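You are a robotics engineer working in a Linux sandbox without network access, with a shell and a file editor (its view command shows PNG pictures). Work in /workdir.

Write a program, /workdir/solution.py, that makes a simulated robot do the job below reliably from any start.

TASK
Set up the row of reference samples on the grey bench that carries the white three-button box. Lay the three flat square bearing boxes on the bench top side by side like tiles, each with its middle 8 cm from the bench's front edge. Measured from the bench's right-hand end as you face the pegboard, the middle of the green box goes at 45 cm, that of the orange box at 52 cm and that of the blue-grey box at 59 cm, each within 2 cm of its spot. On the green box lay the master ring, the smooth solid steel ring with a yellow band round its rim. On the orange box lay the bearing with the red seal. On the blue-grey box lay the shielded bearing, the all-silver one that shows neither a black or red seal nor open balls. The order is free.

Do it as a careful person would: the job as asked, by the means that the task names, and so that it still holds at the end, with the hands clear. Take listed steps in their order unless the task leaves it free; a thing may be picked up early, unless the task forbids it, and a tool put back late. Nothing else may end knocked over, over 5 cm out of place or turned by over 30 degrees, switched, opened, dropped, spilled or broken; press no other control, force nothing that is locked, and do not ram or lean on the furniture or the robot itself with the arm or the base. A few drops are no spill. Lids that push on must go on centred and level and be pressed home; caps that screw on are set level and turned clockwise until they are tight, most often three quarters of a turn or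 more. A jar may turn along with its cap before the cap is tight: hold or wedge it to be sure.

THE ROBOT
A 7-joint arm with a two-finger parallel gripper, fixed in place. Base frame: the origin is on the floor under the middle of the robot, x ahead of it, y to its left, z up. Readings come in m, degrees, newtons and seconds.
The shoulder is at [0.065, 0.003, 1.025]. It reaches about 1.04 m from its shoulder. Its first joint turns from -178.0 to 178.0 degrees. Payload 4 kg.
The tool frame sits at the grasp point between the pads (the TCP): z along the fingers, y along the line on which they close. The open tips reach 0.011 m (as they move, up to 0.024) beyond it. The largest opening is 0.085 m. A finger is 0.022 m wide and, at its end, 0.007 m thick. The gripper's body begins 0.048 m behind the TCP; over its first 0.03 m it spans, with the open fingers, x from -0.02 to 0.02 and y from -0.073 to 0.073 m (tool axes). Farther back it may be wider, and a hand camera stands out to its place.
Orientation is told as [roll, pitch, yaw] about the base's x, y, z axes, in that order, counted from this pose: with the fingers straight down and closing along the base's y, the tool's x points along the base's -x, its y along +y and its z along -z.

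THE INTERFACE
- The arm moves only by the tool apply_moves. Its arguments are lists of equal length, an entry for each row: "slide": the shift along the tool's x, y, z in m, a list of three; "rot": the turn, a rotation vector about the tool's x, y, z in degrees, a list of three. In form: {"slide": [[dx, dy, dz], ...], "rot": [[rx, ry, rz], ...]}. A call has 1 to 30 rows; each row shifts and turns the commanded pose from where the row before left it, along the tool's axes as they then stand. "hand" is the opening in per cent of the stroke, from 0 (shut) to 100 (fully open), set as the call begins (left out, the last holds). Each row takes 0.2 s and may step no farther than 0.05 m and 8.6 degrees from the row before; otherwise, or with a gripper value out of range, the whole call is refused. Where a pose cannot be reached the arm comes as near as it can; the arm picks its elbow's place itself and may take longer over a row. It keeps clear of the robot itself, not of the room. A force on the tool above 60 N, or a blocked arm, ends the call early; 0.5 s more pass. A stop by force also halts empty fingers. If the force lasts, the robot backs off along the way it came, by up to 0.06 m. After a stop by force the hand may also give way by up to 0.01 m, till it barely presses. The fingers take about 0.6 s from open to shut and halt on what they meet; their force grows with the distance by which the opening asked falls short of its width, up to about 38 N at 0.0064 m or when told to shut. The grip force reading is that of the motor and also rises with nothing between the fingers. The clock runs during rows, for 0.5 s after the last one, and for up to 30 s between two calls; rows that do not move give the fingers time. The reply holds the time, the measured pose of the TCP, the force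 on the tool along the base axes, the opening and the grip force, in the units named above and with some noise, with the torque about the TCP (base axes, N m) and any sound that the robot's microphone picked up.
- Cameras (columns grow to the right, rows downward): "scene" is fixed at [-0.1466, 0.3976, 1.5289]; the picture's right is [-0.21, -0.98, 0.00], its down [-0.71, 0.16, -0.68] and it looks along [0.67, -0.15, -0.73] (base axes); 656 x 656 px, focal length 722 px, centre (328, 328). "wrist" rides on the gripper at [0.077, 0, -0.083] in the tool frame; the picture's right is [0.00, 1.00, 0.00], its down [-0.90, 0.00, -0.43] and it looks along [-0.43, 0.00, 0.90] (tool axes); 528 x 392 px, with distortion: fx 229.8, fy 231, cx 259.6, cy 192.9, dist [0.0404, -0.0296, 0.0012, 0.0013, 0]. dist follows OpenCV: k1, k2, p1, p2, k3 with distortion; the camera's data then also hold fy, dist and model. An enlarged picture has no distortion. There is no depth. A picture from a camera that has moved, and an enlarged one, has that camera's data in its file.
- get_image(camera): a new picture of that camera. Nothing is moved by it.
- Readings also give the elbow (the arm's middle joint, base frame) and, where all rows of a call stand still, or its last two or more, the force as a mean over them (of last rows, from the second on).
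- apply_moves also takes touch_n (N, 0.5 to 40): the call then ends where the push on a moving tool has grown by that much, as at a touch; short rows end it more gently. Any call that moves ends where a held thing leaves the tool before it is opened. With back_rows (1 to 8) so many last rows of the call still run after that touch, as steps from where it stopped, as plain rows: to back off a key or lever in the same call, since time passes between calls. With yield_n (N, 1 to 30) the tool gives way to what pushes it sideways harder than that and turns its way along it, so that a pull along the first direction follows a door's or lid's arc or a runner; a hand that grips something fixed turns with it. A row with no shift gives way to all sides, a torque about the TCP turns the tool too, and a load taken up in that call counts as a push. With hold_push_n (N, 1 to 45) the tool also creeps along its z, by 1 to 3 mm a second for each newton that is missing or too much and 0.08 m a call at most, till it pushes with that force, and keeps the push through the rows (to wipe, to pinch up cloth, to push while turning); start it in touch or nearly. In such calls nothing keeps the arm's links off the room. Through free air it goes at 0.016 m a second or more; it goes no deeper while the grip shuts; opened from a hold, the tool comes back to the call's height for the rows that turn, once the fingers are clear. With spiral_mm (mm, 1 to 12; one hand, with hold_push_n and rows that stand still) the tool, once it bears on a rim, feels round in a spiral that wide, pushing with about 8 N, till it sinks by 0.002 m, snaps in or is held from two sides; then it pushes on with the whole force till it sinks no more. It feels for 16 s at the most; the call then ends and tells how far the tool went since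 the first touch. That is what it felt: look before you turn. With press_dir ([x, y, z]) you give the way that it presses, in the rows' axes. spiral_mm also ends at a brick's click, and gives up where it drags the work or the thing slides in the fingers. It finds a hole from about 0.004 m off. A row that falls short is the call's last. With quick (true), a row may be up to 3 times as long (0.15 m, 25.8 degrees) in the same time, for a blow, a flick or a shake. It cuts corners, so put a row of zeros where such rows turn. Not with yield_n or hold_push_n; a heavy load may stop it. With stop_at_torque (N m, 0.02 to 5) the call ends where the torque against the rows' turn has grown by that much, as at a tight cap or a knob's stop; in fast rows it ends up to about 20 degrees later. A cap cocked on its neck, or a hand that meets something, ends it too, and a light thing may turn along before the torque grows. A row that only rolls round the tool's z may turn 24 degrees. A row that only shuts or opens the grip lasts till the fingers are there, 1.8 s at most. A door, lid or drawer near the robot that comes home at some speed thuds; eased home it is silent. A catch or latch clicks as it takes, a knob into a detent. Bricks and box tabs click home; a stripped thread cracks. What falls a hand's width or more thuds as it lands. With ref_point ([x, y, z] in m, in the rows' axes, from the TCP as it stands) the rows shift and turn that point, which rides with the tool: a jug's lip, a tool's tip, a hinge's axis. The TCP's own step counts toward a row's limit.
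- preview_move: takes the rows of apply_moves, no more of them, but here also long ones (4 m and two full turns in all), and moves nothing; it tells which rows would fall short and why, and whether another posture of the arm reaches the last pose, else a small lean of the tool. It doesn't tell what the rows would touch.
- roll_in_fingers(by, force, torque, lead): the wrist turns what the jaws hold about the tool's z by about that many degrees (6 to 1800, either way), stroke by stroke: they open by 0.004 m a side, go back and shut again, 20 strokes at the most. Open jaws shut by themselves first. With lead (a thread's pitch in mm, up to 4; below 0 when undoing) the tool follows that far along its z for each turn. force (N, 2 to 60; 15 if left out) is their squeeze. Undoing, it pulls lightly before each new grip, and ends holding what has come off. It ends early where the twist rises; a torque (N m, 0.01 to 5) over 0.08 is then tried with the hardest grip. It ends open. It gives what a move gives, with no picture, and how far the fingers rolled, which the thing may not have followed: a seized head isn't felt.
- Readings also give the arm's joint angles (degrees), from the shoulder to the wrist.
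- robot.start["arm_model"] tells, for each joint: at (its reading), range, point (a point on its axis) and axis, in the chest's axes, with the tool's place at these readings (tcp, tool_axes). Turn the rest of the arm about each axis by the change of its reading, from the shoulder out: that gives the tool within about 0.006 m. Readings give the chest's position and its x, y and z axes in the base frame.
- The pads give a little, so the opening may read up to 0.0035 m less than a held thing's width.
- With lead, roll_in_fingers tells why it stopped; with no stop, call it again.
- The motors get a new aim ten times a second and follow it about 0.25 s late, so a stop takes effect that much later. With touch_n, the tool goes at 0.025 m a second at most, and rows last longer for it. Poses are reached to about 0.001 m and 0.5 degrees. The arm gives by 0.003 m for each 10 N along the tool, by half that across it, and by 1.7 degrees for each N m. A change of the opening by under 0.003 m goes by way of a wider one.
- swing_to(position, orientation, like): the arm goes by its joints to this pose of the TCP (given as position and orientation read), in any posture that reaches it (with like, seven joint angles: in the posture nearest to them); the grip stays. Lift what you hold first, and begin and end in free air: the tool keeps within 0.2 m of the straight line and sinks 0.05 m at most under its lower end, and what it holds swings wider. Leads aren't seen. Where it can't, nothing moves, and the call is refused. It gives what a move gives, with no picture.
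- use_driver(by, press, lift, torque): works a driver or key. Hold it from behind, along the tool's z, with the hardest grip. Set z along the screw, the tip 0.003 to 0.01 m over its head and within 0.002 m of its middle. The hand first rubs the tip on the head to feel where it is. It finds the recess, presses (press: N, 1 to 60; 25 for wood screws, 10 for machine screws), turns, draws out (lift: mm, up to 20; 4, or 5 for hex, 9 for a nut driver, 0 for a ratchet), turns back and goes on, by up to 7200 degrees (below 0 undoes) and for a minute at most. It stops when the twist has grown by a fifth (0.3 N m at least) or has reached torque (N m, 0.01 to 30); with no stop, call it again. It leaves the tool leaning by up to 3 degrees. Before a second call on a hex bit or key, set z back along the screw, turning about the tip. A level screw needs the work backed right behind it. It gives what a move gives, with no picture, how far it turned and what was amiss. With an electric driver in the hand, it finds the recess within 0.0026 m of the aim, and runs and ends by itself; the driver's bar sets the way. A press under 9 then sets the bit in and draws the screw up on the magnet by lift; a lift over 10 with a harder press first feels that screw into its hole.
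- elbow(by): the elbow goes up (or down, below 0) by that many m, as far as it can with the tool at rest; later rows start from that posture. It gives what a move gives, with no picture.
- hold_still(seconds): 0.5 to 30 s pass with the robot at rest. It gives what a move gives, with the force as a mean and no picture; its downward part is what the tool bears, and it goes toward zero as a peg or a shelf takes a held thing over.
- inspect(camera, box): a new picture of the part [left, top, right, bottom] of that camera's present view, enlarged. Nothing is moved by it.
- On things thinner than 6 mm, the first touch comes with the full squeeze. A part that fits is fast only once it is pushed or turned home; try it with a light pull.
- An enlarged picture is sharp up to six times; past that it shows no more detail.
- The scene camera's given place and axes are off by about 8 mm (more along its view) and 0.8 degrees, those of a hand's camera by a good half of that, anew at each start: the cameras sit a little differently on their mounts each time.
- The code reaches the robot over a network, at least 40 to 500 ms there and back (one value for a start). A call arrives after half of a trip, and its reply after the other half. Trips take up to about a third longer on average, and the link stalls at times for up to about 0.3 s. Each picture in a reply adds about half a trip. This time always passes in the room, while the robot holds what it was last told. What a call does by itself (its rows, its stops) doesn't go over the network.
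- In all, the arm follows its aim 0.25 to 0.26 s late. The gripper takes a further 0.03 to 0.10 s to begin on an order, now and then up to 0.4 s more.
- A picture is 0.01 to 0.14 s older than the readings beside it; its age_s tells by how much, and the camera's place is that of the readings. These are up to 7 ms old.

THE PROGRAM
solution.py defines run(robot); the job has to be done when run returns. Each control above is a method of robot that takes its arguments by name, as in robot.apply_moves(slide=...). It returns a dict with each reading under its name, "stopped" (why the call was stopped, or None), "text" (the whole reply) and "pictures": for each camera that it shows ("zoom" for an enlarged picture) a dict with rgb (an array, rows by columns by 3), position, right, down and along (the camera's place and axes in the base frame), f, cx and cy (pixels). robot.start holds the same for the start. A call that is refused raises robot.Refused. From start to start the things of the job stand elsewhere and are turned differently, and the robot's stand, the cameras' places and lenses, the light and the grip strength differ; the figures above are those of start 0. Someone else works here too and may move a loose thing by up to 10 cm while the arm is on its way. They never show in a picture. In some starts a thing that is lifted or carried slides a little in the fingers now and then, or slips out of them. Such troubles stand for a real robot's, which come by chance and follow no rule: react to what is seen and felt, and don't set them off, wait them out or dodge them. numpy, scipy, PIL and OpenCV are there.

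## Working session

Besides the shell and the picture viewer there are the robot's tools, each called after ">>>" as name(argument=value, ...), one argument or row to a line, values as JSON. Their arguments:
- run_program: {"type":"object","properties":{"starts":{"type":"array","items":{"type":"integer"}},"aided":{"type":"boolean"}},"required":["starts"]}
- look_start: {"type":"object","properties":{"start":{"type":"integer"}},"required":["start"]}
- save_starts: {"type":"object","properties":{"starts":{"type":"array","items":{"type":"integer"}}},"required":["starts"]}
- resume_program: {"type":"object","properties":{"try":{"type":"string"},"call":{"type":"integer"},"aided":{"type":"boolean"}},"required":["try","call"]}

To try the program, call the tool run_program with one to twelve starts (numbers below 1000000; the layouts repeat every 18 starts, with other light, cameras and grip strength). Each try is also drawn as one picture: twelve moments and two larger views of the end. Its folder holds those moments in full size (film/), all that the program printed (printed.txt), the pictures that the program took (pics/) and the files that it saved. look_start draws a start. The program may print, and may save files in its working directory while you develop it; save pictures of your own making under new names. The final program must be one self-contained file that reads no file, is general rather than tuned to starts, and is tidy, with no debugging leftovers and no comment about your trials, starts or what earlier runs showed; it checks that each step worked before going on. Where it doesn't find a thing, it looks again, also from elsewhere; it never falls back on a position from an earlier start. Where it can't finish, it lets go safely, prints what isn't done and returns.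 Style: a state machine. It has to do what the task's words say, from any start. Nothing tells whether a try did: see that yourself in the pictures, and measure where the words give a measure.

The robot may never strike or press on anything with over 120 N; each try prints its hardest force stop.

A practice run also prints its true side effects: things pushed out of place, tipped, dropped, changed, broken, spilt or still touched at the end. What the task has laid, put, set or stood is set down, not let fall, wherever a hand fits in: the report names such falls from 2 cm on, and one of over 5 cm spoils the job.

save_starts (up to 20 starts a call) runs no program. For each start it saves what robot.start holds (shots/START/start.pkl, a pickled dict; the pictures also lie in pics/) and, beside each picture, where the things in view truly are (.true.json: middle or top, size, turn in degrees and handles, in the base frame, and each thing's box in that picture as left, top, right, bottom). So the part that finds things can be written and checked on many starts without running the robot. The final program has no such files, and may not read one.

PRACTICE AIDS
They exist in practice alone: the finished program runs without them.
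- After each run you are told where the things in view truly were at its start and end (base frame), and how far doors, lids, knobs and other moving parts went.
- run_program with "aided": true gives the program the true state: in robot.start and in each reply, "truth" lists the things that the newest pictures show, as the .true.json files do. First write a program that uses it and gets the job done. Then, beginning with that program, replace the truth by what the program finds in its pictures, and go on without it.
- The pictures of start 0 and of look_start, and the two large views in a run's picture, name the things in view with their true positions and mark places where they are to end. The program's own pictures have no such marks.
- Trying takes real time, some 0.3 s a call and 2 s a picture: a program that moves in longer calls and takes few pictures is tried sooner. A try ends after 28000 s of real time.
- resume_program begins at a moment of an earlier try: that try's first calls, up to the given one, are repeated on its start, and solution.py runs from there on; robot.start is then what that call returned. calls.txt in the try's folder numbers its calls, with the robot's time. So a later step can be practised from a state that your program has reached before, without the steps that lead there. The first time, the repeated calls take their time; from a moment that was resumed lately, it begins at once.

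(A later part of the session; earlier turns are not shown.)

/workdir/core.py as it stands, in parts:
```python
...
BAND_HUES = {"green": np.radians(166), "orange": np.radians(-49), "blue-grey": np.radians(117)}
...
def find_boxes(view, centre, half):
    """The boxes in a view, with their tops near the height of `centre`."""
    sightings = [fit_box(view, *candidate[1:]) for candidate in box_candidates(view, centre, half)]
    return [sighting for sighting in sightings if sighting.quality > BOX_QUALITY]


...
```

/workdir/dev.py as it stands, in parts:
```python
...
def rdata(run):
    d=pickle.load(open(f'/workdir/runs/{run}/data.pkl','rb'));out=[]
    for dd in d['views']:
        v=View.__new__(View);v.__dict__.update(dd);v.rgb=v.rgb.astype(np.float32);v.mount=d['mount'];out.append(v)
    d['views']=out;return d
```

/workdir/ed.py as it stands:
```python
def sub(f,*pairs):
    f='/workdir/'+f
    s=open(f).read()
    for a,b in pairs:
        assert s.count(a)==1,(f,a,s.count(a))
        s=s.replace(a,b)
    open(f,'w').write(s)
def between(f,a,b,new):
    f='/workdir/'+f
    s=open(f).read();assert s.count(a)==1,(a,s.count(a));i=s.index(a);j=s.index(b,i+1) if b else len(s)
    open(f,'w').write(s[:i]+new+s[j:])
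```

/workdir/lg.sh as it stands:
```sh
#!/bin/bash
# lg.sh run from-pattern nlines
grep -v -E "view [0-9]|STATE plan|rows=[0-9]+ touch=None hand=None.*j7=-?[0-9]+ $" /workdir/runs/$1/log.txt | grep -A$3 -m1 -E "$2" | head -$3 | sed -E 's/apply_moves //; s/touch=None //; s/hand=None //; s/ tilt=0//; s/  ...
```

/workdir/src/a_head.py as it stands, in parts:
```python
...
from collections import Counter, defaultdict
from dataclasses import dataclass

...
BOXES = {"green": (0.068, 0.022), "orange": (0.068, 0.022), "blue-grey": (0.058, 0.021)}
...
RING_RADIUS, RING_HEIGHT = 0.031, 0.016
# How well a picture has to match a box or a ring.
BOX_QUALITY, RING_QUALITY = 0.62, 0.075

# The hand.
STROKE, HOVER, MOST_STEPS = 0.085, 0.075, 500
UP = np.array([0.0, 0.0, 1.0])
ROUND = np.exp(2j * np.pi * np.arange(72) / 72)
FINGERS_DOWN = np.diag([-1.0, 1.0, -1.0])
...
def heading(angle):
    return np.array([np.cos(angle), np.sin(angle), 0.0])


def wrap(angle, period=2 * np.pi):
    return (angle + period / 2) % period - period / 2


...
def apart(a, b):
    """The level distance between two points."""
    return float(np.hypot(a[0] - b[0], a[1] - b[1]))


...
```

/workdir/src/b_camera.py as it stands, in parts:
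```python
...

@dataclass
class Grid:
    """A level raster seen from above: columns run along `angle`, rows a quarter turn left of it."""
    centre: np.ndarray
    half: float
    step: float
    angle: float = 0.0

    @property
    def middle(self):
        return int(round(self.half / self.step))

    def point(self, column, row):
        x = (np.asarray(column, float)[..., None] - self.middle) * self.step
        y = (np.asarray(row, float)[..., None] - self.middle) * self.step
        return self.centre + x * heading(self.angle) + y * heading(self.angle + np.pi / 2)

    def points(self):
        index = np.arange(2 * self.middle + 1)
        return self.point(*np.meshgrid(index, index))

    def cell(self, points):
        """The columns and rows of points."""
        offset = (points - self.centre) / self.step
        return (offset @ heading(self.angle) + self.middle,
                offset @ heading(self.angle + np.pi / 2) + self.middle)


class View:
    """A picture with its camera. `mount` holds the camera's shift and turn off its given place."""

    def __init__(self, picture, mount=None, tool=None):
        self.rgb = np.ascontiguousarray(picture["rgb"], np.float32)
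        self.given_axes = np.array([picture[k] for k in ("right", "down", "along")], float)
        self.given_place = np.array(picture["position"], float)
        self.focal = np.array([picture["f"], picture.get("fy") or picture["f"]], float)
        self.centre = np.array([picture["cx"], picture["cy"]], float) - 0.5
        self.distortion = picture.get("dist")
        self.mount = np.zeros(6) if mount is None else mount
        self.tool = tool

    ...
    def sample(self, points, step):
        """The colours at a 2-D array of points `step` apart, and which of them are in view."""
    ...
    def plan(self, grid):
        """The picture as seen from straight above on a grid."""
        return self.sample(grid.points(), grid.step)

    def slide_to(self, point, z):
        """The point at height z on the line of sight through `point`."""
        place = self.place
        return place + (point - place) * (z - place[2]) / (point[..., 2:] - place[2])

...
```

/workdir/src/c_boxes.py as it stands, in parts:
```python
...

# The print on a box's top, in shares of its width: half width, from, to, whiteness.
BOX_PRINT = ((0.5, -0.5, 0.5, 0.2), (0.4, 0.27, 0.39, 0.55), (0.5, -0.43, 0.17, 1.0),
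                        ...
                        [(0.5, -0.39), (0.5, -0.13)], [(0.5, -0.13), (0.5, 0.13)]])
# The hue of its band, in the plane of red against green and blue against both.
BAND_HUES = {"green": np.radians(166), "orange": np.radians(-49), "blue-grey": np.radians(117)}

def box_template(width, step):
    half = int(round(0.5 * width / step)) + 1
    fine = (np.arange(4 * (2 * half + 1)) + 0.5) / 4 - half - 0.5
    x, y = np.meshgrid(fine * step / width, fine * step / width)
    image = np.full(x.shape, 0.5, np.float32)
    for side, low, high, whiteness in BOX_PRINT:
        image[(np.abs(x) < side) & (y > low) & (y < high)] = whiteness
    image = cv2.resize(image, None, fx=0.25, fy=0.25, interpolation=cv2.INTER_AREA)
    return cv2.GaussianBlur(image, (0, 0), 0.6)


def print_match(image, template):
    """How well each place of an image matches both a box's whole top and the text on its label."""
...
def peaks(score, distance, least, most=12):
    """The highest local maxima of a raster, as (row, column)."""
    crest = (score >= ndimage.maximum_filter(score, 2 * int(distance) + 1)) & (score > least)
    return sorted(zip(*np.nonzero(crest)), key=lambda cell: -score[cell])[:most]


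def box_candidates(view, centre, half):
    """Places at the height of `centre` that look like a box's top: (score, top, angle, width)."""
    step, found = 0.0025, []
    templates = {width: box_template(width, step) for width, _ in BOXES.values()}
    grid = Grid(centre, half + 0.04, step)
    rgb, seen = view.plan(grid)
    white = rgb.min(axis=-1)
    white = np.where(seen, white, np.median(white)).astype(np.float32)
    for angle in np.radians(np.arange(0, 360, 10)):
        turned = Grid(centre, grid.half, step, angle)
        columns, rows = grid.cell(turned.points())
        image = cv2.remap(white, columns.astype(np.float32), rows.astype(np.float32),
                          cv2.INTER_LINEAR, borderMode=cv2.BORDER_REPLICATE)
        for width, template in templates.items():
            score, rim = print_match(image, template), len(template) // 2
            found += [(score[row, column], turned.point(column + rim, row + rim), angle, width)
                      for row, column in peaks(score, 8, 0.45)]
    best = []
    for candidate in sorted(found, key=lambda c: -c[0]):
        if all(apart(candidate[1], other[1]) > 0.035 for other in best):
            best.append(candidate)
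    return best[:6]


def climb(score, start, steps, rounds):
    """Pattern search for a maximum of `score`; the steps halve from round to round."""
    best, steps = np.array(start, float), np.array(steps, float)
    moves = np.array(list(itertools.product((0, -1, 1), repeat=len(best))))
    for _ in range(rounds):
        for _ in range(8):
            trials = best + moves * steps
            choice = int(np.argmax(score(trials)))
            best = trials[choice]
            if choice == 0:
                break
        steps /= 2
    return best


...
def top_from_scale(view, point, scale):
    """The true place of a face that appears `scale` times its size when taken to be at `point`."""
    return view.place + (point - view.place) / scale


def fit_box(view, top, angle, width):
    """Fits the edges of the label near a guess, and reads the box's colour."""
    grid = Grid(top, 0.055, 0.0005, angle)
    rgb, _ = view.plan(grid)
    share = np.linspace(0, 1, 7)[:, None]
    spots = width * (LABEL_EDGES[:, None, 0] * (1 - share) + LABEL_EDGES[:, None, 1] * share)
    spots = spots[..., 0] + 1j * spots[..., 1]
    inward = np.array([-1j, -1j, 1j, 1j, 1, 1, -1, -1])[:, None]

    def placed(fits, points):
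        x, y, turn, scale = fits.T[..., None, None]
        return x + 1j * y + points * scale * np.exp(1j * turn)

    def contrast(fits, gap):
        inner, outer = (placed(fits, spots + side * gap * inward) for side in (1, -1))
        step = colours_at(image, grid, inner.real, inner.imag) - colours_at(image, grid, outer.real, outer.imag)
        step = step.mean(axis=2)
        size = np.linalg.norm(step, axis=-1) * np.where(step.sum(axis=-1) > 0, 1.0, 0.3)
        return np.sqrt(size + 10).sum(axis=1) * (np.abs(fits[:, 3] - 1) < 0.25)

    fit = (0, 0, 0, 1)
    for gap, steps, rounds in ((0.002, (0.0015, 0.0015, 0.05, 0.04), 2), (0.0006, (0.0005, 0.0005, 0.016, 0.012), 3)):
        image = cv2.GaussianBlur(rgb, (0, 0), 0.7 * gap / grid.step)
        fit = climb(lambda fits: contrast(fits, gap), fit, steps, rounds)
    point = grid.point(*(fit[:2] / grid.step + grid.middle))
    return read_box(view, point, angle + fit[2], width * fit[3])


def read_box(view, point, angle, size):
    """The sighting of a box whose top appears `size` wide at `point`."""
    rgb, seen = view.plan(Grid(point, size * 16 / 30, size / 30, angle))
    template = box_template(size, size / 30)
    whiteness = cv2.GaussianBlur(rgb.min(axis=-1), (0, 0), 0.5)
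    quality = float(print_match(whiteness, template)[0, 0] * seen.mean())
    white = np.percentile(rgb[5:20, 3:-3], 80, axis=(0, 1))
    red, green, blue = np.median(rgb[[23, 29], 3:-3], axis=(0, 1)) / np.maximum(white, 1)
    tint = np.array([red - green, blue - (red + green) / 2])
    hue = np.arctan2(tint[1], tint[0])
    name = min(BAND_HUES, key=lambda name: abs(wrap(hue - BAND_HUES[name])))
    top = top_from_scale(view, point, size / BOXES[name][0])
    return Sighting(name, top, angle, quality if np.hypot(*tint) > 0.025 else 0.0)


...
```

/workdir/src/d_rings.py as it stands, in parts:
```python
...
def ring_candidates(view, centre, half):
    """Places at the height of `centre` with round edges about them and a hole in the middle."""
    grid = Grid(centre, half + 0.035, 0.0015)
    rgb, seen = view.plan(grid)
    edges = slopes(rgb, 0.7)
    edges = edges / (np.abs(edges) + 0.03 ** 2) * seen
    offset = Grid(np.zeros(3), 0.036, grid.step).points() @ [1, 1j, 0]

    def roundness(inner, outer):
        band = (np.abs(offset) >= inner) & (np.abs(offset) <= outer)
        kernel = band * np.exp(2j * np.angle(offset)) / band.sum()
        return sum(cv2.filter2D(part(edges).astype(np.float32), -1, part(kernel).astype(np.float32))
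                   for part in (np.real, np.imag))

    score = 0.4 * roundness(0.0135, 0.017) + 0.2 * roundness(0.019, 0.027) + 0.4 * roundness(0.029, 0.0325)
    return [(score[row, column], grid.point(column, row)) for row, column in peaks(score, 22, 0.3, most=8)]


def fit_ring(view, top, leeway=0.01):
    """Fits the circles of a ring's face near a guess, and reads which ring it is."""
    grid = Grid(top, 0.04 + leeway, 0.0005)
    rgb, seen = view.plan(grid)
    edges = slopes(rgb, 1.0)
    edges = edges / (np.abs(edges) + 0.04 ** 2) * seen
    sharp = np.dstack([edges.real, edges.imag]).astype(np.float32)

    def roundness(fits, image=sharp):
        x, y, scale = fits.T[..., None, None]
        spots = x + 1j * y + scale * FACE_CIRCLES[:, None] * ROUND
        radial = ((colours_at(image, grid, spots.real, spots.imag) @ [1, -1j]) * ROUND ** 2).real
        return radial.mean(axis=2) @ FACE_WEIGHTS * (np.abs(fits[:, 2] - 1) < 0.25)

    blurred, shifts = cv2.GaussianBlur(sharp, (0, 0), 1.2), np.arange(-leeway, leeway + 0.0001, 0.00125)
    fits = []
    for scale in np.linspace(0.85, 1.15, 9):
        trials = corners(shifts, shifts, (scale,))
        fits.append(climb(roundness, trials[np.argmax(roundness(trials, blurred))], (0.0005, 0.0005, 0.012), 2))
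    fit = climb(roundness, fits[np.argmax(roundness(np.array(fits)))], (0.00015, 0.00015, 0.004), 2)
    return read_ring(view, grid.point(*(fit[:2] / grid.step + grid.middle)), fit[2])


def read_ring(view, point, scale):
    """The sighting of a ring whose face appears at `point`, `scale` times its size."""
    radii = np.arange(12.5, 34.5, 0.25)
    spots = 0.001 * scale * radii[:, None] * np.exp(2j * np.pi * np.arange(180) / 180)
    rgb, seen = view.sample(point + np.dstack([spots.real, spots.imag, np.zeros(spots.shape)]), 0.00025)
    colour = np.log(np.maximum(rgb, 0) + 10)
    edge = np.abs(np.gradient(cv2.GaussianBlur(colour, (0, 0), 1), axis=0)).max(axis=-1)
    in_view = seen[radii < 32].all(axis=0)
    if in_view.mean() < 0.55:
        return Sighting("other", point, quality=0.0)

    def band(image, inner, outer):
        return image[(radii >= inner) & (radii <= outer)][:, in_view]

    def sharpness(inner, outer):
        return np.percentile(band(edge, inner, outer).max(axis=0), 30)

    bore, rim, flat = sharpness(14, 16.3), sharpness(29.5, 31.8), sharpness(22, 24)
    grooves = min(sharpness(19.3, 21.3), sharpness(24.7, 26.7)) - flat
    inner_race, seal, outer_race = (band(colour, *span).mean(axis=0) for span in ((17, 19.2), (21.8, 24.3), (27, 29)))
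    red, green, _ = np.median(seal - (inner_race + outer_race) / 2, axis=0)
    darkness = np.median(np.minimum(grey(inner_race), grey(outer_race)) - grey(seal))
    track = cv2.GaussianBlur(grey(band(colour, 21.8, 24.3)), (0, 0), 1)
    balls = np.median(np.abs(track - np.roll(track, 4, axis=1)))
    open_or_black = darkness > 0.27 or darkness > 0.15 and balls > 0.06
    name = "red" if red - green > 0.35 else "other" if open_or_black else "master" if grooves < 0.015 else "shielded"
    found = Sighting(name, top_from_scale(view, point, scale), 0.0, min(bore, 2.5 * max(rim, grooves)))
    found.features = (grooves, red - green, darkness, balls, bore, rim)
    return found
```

```bash
cd /workdir && ./lg.sh 008_start13 "HOOK master" 75 150
```

```text
HOOK master ('green', 0.042, 0) green
  route n=3 lift=34
   #96 t=188.9 rows=3 hand=100 pos=[467.3, 202.4, 856.6] F=[-0.1, -0.6, -0.4] w=85.1 j7=-44 
   #98 t=192.6 rows=3 hand=0.0 pos=[467.6, 203.1, 886.2] F=[0.1, 0.0, 0.2] w=0.0 j7=-46 
STATE recover master 
   #100 t=196.3 rows=3 hand=100 pos=[466.8, 203.4, 930.5] F=[0.5, 0.1, 0.4] w=85.3 j7=-50 
  ring master [481.8, 205.3, 849.0] q=0.022 -0.00 0.00 -0.08 0.05 0.12 0.01 err=[10.8, -0.7, 18.0] tilt=32
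STATE search master 
   #103 t=201.6 rows=17 hand=100 pos=[467.5, 203.0, 969.5] F=[-0.2, -0.4, 0.1] w=85.3 j7=22 
  ring master [473.5, 208.6, 833.3] q=0.196 -0.00 -0.00 -0.00 0.05 0.20 0.12 err=[2.5, 2.6, 2.3] tilt=32
  put orange s=447.1 d=78.9 h=22.0 a=0.1 q=0.85 err=[-0.4, -0.3, -0.0] yaw=-0.0
  put master s=446.5 d=131.9 h=38.0 a=0.0 q=0.20 err=[3.5, 3.7, 7.0] tilt=32
STATE approach shielded shielded s=589.4 d=80.0 h=37.0 a=0.0
  grasp shielded facing=90 lean=0 open=80 gap=12.6
   #106 t=206.7 rows=16 hand=94 pos=[596.4, 387.1, 895.6] F=[-0.9, -0.7, 0.5] w=80.3 j7=95 
  ring shielded [595.2, 387.3, 818.2] q=0.301 0.17 -0.01 0.06 0.01 0.30 0.06 err=[-0.8, 0.3, 2.2]
  put shielded s=486.0 d=342.8 h=16.0 a=0.0 q=0.30 err=[-0.0, -0.5, -0.0]
  grasp shielded facing=90 lean=0 open=80 gap=12.2
STATE pick shielded 
   #109 t=211.6 rows=8 touch=4 pos=[595.5, 386.8, 820.4] F=[-0.4, -0.3, 0.2] w=80.3 j7=94 
   #110 t=213.0 rows=3 hand=0.0 pos=[595.5, 386.9, 820.6] F=[-0.7, 0.3, 0.3] w=61.5 j7=94 
  ring shielded [596.1, 386.0, 816.3] q=0.160 0.07 -0.01 -0.08 0.02 0.16 0.12 err=[0.1, -1.0, 0.3]
  load [-1.1, -0.2, 4.3] twist -44.8 err=[0.1, -1.0, 0.3]
HOOK shielded ('ring', 0.04, 180) red
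  route n=3 lift=50
   #116 t=222.6 rows=3 hand=100 pos=[514.1, 180.3, 869.7] F=[0.4, -0.8, -0.7] w=85.2 j7=105 
   #118 t=226.1 rows=3 hand=0.0 pos=[514.4, 180.4, 900.0] F=[-0.4, -0.7, 0.6] w=0.0 j7=105 
STATE recover shielded 
   #120 t=229.7 rows=3 hand=100 pos=[515.3, 180.1, 930.1] F=[0.2, 0.1, -0.5] w=85.2 j7=106 
  ring master [524.4, 170.1, 829.4] q=0.043 0.01 -0.01 -0.04 0.02 0.14 0.02 err=[53.4, -35.9, -1.6] tilt=32
  ring master [761.5, 281.5, 799.1] q=0.016 -0.00 -0.00 -0.11 0.02 0.17 0.01 err=[290.5, 75.5, -31.9] tilt=32
  put green s=447.0 d=79.0 h=22.0 a=-0.2 q=0.85 err=[-0.3, -0.3, -0.0] yaw=-0.2
STATE search orange 
   #124 t=234.8 rows=16 hand=100 pos=[435.6, 172.5, 969.5] F=[0.4, 0.4, 0.0] w=85.2 j7=22 
  ring shielded [525.5, 163.9, 824.6] q=0.165 0.07 -0.00 -0.06 0.01 0.24 0.01 err=[-0.5, -5.1, -2.4] tilt=21
  put orange s=447.0 d=79.1 h=22.0 a=-0.2 q=0.85 err=[-0.2, -0.2, -0.0] yaw=-0.2
  put shielded s=378.1 d=135.6 h=24.6 a=0.0 q=0.17 err=[-0.5, -5.1, -2.4] tilt=21
STATE approach shielded shielded s=589.4 d=80.0 h=37.0 a=0.0
  grasp shielded facing=45 lean=0 open=72 gap=-2.5
   #127 t=238.7 rows=10 hand=85 pos=[524.7, 163.4, 904.2] F=[-1.5, -0.1, -0.2] w=72.3 j7=68 
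  ring shielded [528.2, 153.5, 803.0] q=0.107 0.09 -0.01 -0.11 0.03 0.11 0.01 err=[2.2, -15.5, -24.0] tilt=21
  put orange s=520.5 d=79.6 h=22.0 a=-0.2 q=0.78 err=[-0.8, -0.9, -0.0] yaw=-0.3
  put shielded s=373.6 d=134.4 h=16.0 a=0.0 q=0.11 err=[1.8, -9.2, -11.0] tilt=21
  grasp shielded facing=45 lean=10 open=80 gap=7.9
STATE pick shielded 
   #130 t=241.9 rows=6 hand=94 pos=[527.7, 157.0, 897.0] F=[0.0, -0.3, -0.5] w=80.3 j7=78 
   #131 t=245.4 rows=8 touch=4 pos=[528.7, 156.7, 821.3] F=[0.1, -0.8, -1.8] w=80.3 j7=80 
   #133 t=247.7 rows=3 hand=0.0 pos=[527.4, 157.8, 822.8] F=[0.5, -0.3, 0.4] w=62.4 j7=81 
  ring shielded [523.2, 149.4, 794.2] q=0.014 0.02 -0.00 0.02 0.06 0.01 0.03 err=[-4.8, -19.6, -32.8] tilt=22
  load [0.8, 0.4, 7.0] twist -0.0 err=[-0.2, -9.2, -11.0] tilt=22
STATE carry shielded shielded s=589.4 d=80.0 h=37.0 a=0.0
  route n=3 lift=50
  route n=3 lift=33
STATE set_down shielded 
  ring master [339.6, 263.2, 831.5] q=0.065 -0.05 0.00 -0.09 0.07 0.09 0.03 err=[-132.4, 55.2, 1.5] tilt=30
  load [0.8, 0.4, 7.0] twist -0.0 err=[6.3, -7.0, -10.7] tilt=22
   #146 t=265.0 rows=20 touch=3 pos=[338.4, 272.1, 842.3] F=[-0.3, 0.6, -1.9] w=62.4 j7=93 STOP stopped in row 9: the force on the tool changed by as 
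STATE release shielded 
   #147 t=266.4 rows=3 hand=92 pos=[338.4, 272.1, 842.4] F=[-0.3, 0.5, -0.1] w=78.0 j7=93 
  put shielded s=588.8 d=79.9 h=35.5 a=0.0 err=[8.2, -8.2, -1.5]
  ring shielded [330.3, 281.2, 837.4] q=0.296 0.18 -0.01 0.00 0.01 0.30 0.13 err=[1.3, -0.8, 0.4]
  put green s=447.7 d=79.2 h=22.0 a=0.4 q=0.72 err=[0.3, -0.7, -0.0] yaw=0.3
  put shielded s=598.8 d=80.2 h=37.0 a=0.0 q=0.30 err=[1.4, -0.9, -0.0]
STATE approach master master s=447.7 d=79.2 h=38.0 a=0.0
  grasp master facing=90 lean=0 open=80 gap=73.8
   #151 t=272.6 rows=9 hand=94 pos=[474.1, 209.4, 917.3] F=[-0.1, -0.4, 0.7] w=80.4 j7=98 
  ring master [471.5, 210.7, 833.5] q=0.097 0.00 -0.00 -0.08 0.03 0.10 0.04 err=[-0.5, 2.7, 3.5] tilt=30
  put master s=451.5 d=130.4 h=38.0 a=0.0 q=0.10 err=[-2.1, 4.2, 8.0] tilt=30
  grasp master facing=90 lean=0 open=80 gap=76.2
STATE pick master 
   #154 t=274.7 rows=1 hand=94 pos=[470.1, 212.6, 917.4] F=[-0.8, 0.5, 0.4] w=80.4 j7=97 
   #155 t=278.3 rows=8 touch=4 pos=[468.4, 212.1, 841.7] F=[-0.4, 0.0, 0.1] w=80.4 j7=95 
   #157 t=281.0 rows=3 hand=0.0 pos=[470.4, 211.7, 845.7] F=[-1.1, -1.5, 6.4] w=0.2 j7=96 
   #158 t=283.2 rows=3 hand=94 pos=[470.5, 211.7, 845.6] F=[0.1, -0.2, 0.5] w=80.4 j7=96 
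  ring master [488.4, 231.9, 817.5] q=0.293 -0.00 -0.00 -0.02 0.04 0.29 0.16 err=[-0.6, -0.1, 1.5]
```

View /workdir/runs/008_start0/film.png

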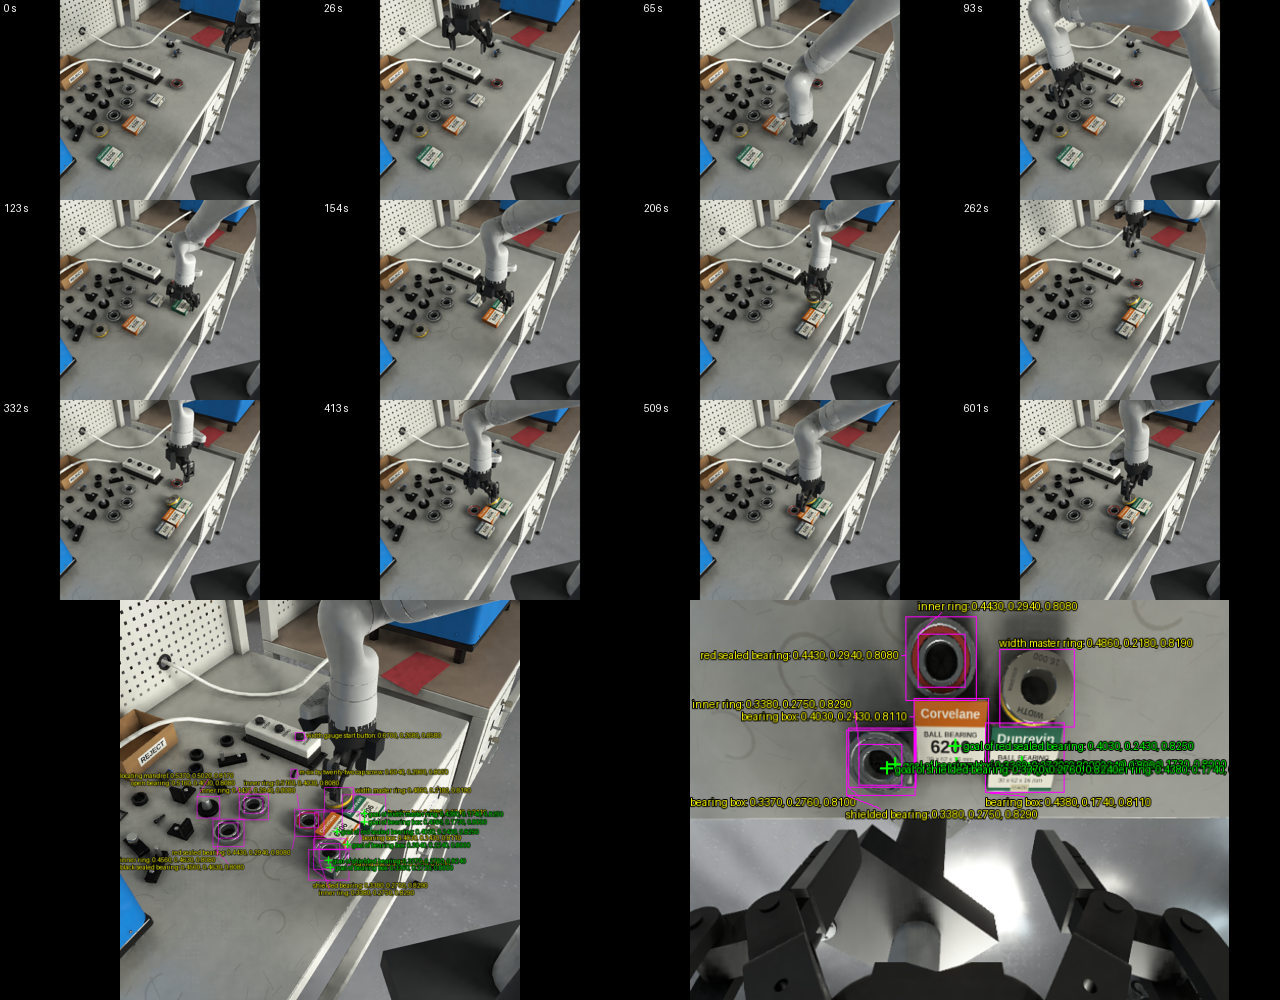

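```bash
cd /workdir && cp -r src src_v1 && cat > t17.py <<'E'
from dev import *
import re
# tint statistics of the boxes' bands
rows=[]
orig=core.read_box
def rb(view,point,angle,size):
    s=orig(view,point,angle,size)
    rgb, seen = view.plan(Grid(point, size * 16 / 30, size / 30, angle))
    white = np.percentile(rgb[5:20, 3:-3], 80, axis=(0, 1))
    r,g,b = np.median(rgb[[23, 29], 3:-3], axis=(0, 1)) / np.maximum(white, 1)
    s.t=(r-g,b-(r+g)/2,(r+g+b)/3);return s
core.read_box=rb
for run in sorted(glob.glob('runs/00[67]_*'))+['runs/008_start13']:
    d=rdata(run[5:]);fl=d['bench'][0][2]
    V=[v for v in d['views'] if v.distortion is not None]
    for v in (V[:7:2]+V[12::6] if '008' not in run else V[24:30]):
        c=v.slide_to(v.tool[0]+.2*v.tool[1][:,2],fl+.022)
        for b in core.find_boxes(v,c,.25): rows.append((run[5:],b.name,b.quality,*b.t))
pickle.dump(rows,open('view/tints.pkl','wb'))
for n in BOXES:
    a=np.array([r[2:] for r in rows if r[1]==n and '008' not in r[0]])
    print(n,len(a));print(np.round(np.percentile(np.c_[a,np.hypot(a[:,1],a[:,2]),np.degrees(wrap(np.arctan2(a[:,2],a[:,1])-BAND_HUES[n]))],[0,2,10,50,90,98,100],axis=0).T,2))
for r in rows:
    if '008' in r[0]: print(r[1],np.round(r[2:],2))
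E
time python t17.py
```

```text
green 76
[[  0.74   0.76   0.83   0.88   0.9    0.91   0.92]
 [ -0.3   -0.29  -0.27  -0.25  -0.21  -0.19  -0.18]
 [  0.02   0.03   0.04   0.05   0.11   0.12   0.13]
 [  0.33   0.33   0.34   0.36   0.42   0.44   0.49]
 [  0.18   0.2    0.22   0.25   0.29   0.31   0.32]
 [-10.8  -10.37  -8.55   1.64   4.09   6.04   7.97]]
orange 90
[[ 0.64  0.69  0.82  0.88  0.9   0.92  0.93]
 [ 0.3   0.33  0.35  0.38  0.4   0.42  0.42]
 [-0.52 -0.5  -0.49 -0.44 -0.38 -0.33 -0.33]
 [ 0.47  0.47  0.48  0.51  0.56  0.59  0.6 ]
 [ 0.45  0.48  0.51  0.59  0.64  0.65  0.67]
 [-2.11 -1.85 -1.41 -0.35  1.88  3.11  5.9 ]]
blue-grey 88
[[ 6.400e-01  6.500e-01  7.700e-01  8.500e-01  8.800e-01  9.000e-01
   9.200e-01]
 [-4.000e-02 -4.000e-02 -4.000e-02 -3.000e-02 -3.000e-02 -2.000e-02
   1.000e-02]
 [ 4.000e-02  4.000e-02  5.000e-02  7.000e-02  7.000e-02  8.000e-02
   8.000e-02]
 [ 3.700e-01  3.700e-01  4.000e-01  4.300e-01  4.800e-01  5.200e-01
   5.500e-01]
 [ 4.000e-02  5.000e-02  6.000e-02  8.000e-02  8.000e-02  9.000e-02
   9.000e-02]
 [-4.866e+01 -5.360e+00 -2.620e+00  3.400e-01  2.680e+00  4.340e+00
   6.260e+00]]
orange [ 0.77  0.38 -0.45  0.47]
orange [ 0.85  0.39 -0.46  0.49]
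blue-grey [ 0.85 -0.04  0.07  0.42]
orange [ 0.86  0.38 -0.45  0.49]
green [ 0.87 -0.09 -0.03  0.37]
blue-grey [ 0.83 -0.03  0.05  0.44]
orange [ 0.84  0.4  -0.45  0.5 ]
blue-grey [ 0.84 -0.03  0.07  0.42]
orange [ 0.85  0.01 -0.03  0.58]
real	1m19.461s
user	1m17.014s
sys	0m1.424s
```

```bash
cd /workdir && python - <<'E'
from ed import *
sub('src/a_head.py',
('from dataclasses import dataclass','from dataclasses import dataclass, replace'),
('''UP = np.array([0.0, 0.0, 1.0])
''','''UP, LEVEL = np.array([0.0, 0.0, 1.0]), (0.0, 0.0, 0.0)
'''),
('''def wrap(''','''def turned(vectors, rotation):
    """Vectors turned by a rotation vector."""
    return Rotation.from_rotvec(rotation).apply(vectors)


def wrap('''))
between('src/b_camera.py','@dataclass\nclass Grid','class View','''@dataclass
class Grid:
    """A raster seen from above: columns run along `angle`, rows a quarter turn left of it.

    It is level, or turned out of the level by the rotation vector `tilt`.
    """
    centre: np.ndarray
    half: float
    step: float
    angle: float = 0.0
    tilt: tuple = LEVEL

    def __post_init__(self):
        self.middle = int(round(self.half / self.step))
        self.axes = turned([heading(self.angle), heading(self.angle + np.pi / 2)], self.tilt)

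    def point(self, column, row):
        return self.centre + (np.stack([column, row], -1) - self.middle) * self.step @ self.axes

    def points(self):
        index = np.arange(2 * self.middle + 1)
        return self.point(*np.meshgrid(index, index))

    def cell(self, points):
        """The columns and rows of points."""
        return [(points - self.centre) @ axis / self.step + self.middle for axis in self.axes]


''')
between('src/c_boxes.py','@dataclass\nclass Sighting','# The print on','''@dataclass
class Sighting:
    """A box or ring as it was seen: the middle of its top, its turn, and its tilt if it leans.

    `quality` tells how surely it is such a thing, `match` how closely the fit met its edges.
    """
    name: str
    top: np.ndarray
    angle: float = 0.0
    tilt: tuple = LEVEL
    quality: float = 1.0
    match: float = 0.0

    @property
    def width(self):
        return BOXES[self.name][0] if self.name in BOXES else 2 * RING_RADIUS

    @property
    def height(self):
        return BOXES[self.name][1] if self.name in BOXES else RING_HEIGHT

    @property
    def slope(self):
        return float(np.linalg.norm(self.tilt))

    @property
    def leans(self):
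        return self.slope > LEANING

    @property
    def middle(self):
        return self.top - turned(UP, self.tilt) * self.height / 2

    @property
    def base(self):
        return self.top[2] - self.height * np.cos(self.slope) - self.width / 2 * np.sin(self.slope)

    @property
    def crest(self):
        return self.top[2] + self.width / 2 * np.sin(self.slope)

    def outside(self, points):
        """How far points lie outside its outline, seen from above."""
        x, y = (np.abs((points - self.middle) @ heading(self.angle + turn)) for turn in (0, np.pi / 2))
        return (np.maximum(x, y) if self.name in BOXES else np.hypot(x, y)) - self.width / 2

    def outline(self):
        """Points along the lower edge of its sides."""
        rim = ROUND / np.maximum(np.abs(ROUND.real), np.abs(ROUND.imag)) if self.name in BOXES else ROUND
        underside = Grid(2 * self.middle - self.top, 0, self.width / 2, self.angle, self.tilt)
        return underside.point(rim.real, rim.imag)

    def gap_to(self, other):
        if apart(self.top, other.top) < 0.02:
            return -self.width
        return min(self.outside(other.outline()).min(), other.outside(self.outline()).min())


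''')
between('src/c_boxes.py','# The hue of its band','\n\ndef box_template','''# The tint of its band: red against green, and blue against both.
BAND_TINTS = {"green": (-0.25, 0.05), "orange": (0.38, -0.44), "blue-grey": (-0.03, 0.07)}
''')
between('src/c_boxes.py','def box_candidates','def climb','''def box_candidates(view, centre, half):
    """Places at the height of `centre` that look like the top of a large or a small box."""
    step, found = 0.0025, []
    templates = {name: box_template(BOXES[name][0], step) for name in ("green", "blue-grey")}
    grid = Grid(centre, half + 0.04, step)
    rgb, seen = view.plan(grid)
    white = rgb.min(axis=-1)
    white = np.where(seen, white, np.median(white)).astype(np.float32)
    for angle in np.radians(np.arange(0, 360, 10)):
        aligned = replace(grid, angle=angle)
        columns, rows = grid.cell(aligned.points())
        image = cv2.remap(white, columns.astype(np.float32), rows.astype(np.float32),
                          cv2.INTER_LINEAR, borderMode=cv2.BORDER_REPLICATE)
        for name, template in templates.items():
            score, rim = print_match(image, template), len(template) // 2
            found += [Sighting(name, aligned.point(column + rim, row + rim), angle, quality=score[row, column])
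                      for row, column in peaks(score, 8, 0.45)]
    best = []
    for candidate in sorted(found, key=lambda candidate: -candidate.quality):
        if all(apart(candidate.top, other.top) > 0.035 for other in best):
            best.append(candidate)
    return best[:6]


''')
sub('src/c_boxes.py',
('def fit_box(view, top, angle, width):','def fit_box(view, guess):'),
('grid = Grid(top, 0.055, 0.0005, angle)','grid = Grid(guess.top, 0.055, 0.0005, guess.angle, guess.tilt)'),
('spots = width * (LABEL','spots = guess.width * (LABEL'),
('return read_box(view, point, angle + fit[2], width * fit[3])','return read_box(view, point, guess.angle + fit[2], guess.tilt, guess.width * fit[3])'))
between('src/c_boxes.py','def read_box',None,'''def read_box(view, point, angle, tilt, size):
    """The sighting of a box whose top appears `size` wide at `point`."""
    rgb, seen = view.plan(Grid(point, size * 16 / 30, size / 30, angle, tilt))
    whiteness = cv2.GaussianBlur(rgb.min(axis=-1), (0, 0), 0.5)
    match = float(print_match(whiteness, box_template(size, size / 30))[0, 0] * seen.mean())
    white = np.percentile(rgb[5:20, 3:-3], 80, axis=(0, 1))
    red, green, blue = np.median(rgb[[23, 29], 3:-3], axis=(0, 1)) / np.maximum(white, 1)
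    tint = np.array([red - green, blue - (red + green) / 2])
    miss, name = min((np.hypot(*(tint - own)) / np.hypot(*own), name) for name, own in BAND_TINTS.items())
    top = top_from_scale(view, point, size / BOXES[name][0])
    return Sighting(name, top, angle, tilt, match if miss < 0.7 else 0.0, match)


def find_boxes(view, centre, half):
    """The boxes in a view, with their tops near the height of `centre`."""
    sightings = [fit_box(view, candidate) for candidate in box_candidates(view, centre, half)]
    return [sighting for sighting in sightings if sighting.quality > BOX_QUALITY]


''')
sub('src/a_head.py',('''BOX_QUALITY, RING_QUALITY = 0.62, 0.075
''','''BOX_QUALITY, RING_QUALITY = 0.62, 0.075
# A thing that slopes by more than this leans on another.
LEANING = np.radians(11)
'''))
sub('src/d_rings.py',
('''    return [(score[row, column], grid.point(column, row)) for row, column in peaks(score, 22, 0.3, most=8)]''',
'''    return [Sighting("other", grid.point(column, row), quality=score[row, column])
            for row, column in peaks(score, 22, 0.3, most=8)]'''),
('def fit_ring(view, top, leeway=0.01):','def fit_ring(view, guess, leeway=0.01):'),
('grid = Grid(top, 0.04 + leeway, 0.0005)','grid = Grid(guess.top, 0.04 + leeway, 0.0005, 0.0, guess.tilt)'),
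('''    return read_ring(view, grid.point(*(fit[:2] / grid.step + grid.middle)), fit[2])
''','''    point = grid.point(*(fit[:2] / grid.step + grid.middle))
    name, quality = read_ring(view, Grid(point, 0, 0.001 * fit[2], 0.0, guess.tilt))
    return Sighting(name, top_from_scale(view, point, fit[2]), 0.0, guess.tilt, quality, roundness(fit[None])[0])
'''),
('''def read_ring(view, point, scale):
    """The sighting of a ring whose face appears at `point`, `scale` times its size."""
    radii = np.arange(12.5, 34.5, 0.25)
    spots = 0.001 * scale * radii[:, None] * np.exp(2j * np.pi * np.arange(180) / 180)
    rgb, seen = view.sample(point + np.dstack([spots.real, spots.imag, np.zeros(spots.shape)]), 0.00025)
''','''def read_ring(view, face):
    """Which ring it is and how sharp its edges are. The grid `face` counts millimetres from its axis."""
    radii = np.arange(12.5, 34.5, 0.25)
    spots = radii[:, None] * np.exp(2j * np.pi * np.arange(180) / 180)
    rgb, seen = view.sample(face.point(spots.real, spots.imag), 0.00025)
'''),
('return Sighting("other", point, quality=0.0)','return "other", 0.0'),
('''    found = Sighting(name, top_from_scale(view, point, scale), 0.0, min(bore, 2.5 * max(rim, grooves)))
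    found.features = (grooves, red - green, darkness, balls, bore, rim)
    return found
''','''    return name, min(bore, 2.5 * max(rim, grooves))


def fit_leaning(view, guess):
    """Fits a box or ring that may lean on something; level unless a slope suits it clearly better."""
    fit = fit_box if guess.name in BOXES else fit_ring

    def best_of(start, tilts):
        return max((fit(view, replace(start, tilt=tilt)) for tilt in tilts), key=lambda found: found.match)

    def around(slope, count):
        return [slope * heading(angle) for angle in 2 * np.pi * np.arange(count) / count]

    level = best_of(guess, [LEVEL])
    best = best_of(guess, around(0.35, 10) + around(0.62, 14))
    for step in (0.12, 0.06, 0.03):
        best = best_of(best, np.add([LEVEL] + around(step, 6), best.tilt))
    return best if best.leans and best.match > 1.05 * level.match else level
'''))
E
cat > t18.py <<'E'
from dev import *
# leaning rings in run 008
for run,rng,p in (('008_start13',range(22,44),(.471,.206,.83)),('008_start0',range(22,60),(.48,.21,.83))):
    d=rdata(run);fl=d['bench'][0][2];V=d['views']
    n=0
    for f in d['fits']:
        if f[1] in rng and apart(f[2],p)<.09 and n<7:
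            n+=1
            v=V[f[1]];t=time.time()
            l=fit_ring(v,Sighting('other',f[2]));t1=time.time()
            r=fit_leaning(v,Sighting('other',f[2]))
            print(run,f[1],l.name,'q=%.2f m=%.2f'%(l.quality,l.match),'|',r.name,'q=%.2f m=%.2f'%(r.quality,r.match),np.round(r.middle*1000,1),'slope %.0f dir %.0f base %.1f'%(np.degrees(r.slope),np.degrees(np.arctan2(r.tilt[1],r.tilt[0]))-90,1000*(r.base-fl)),'%.2f %.1fs'%(t1-t,time.time()-t1))
E
python t18.py
```

```text
008_start13 36 master q=0.02 m=0.72 | master q=0.16 m=1.59 [472.4 205.  826.3] slope 32 dir 48 base 3.0 0.08 3.6s
008_start13 38 master q=0.20 m=1.56 | master q=0.20 m=1.66 [470.5 206.4 823.1] slope 28 dir 38 base 1.4 0.08 3.8s
008_start0 38 master q=0.02 m=0.73 | master q=0.15 m=1.82 [472.2 205.6 823. ] slope 32 dir 48 base -0.3 0.06 3.0s
008_start0 42 master q=0.15 m=1.57 | master q=0.14 m=1.73 [472.4 206.1 822.4] slope 31 dir 49 base -0.3 0.08 2.7s
008_start0 44 red q=0.17 m=1.82 | red q=0.17 m=1.82 [585.4 154.2 802.7] slope 0 dir -90 base -5.3 0.06 2.7s
008_start0 45 master q=0.07 m=0.89 | master q=0.17 m=1.80 [472.2 206.3 822.8] slope 32 dir 42 base -0.3 0.06 3.1s
008_start0 47 master q=0.16 m=1.24 | master q=0.17 m=1.83 [472.  206.2 820.4] slope 30 dir 43 base -2.0 0.06 2.9s
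008_start0 51 master q=0.01 m=0.85 | master q=0.15 m=1.95 [472.  206.2 822.1] slope 33 dir 45 base -1.4 0.06 2.9s
```

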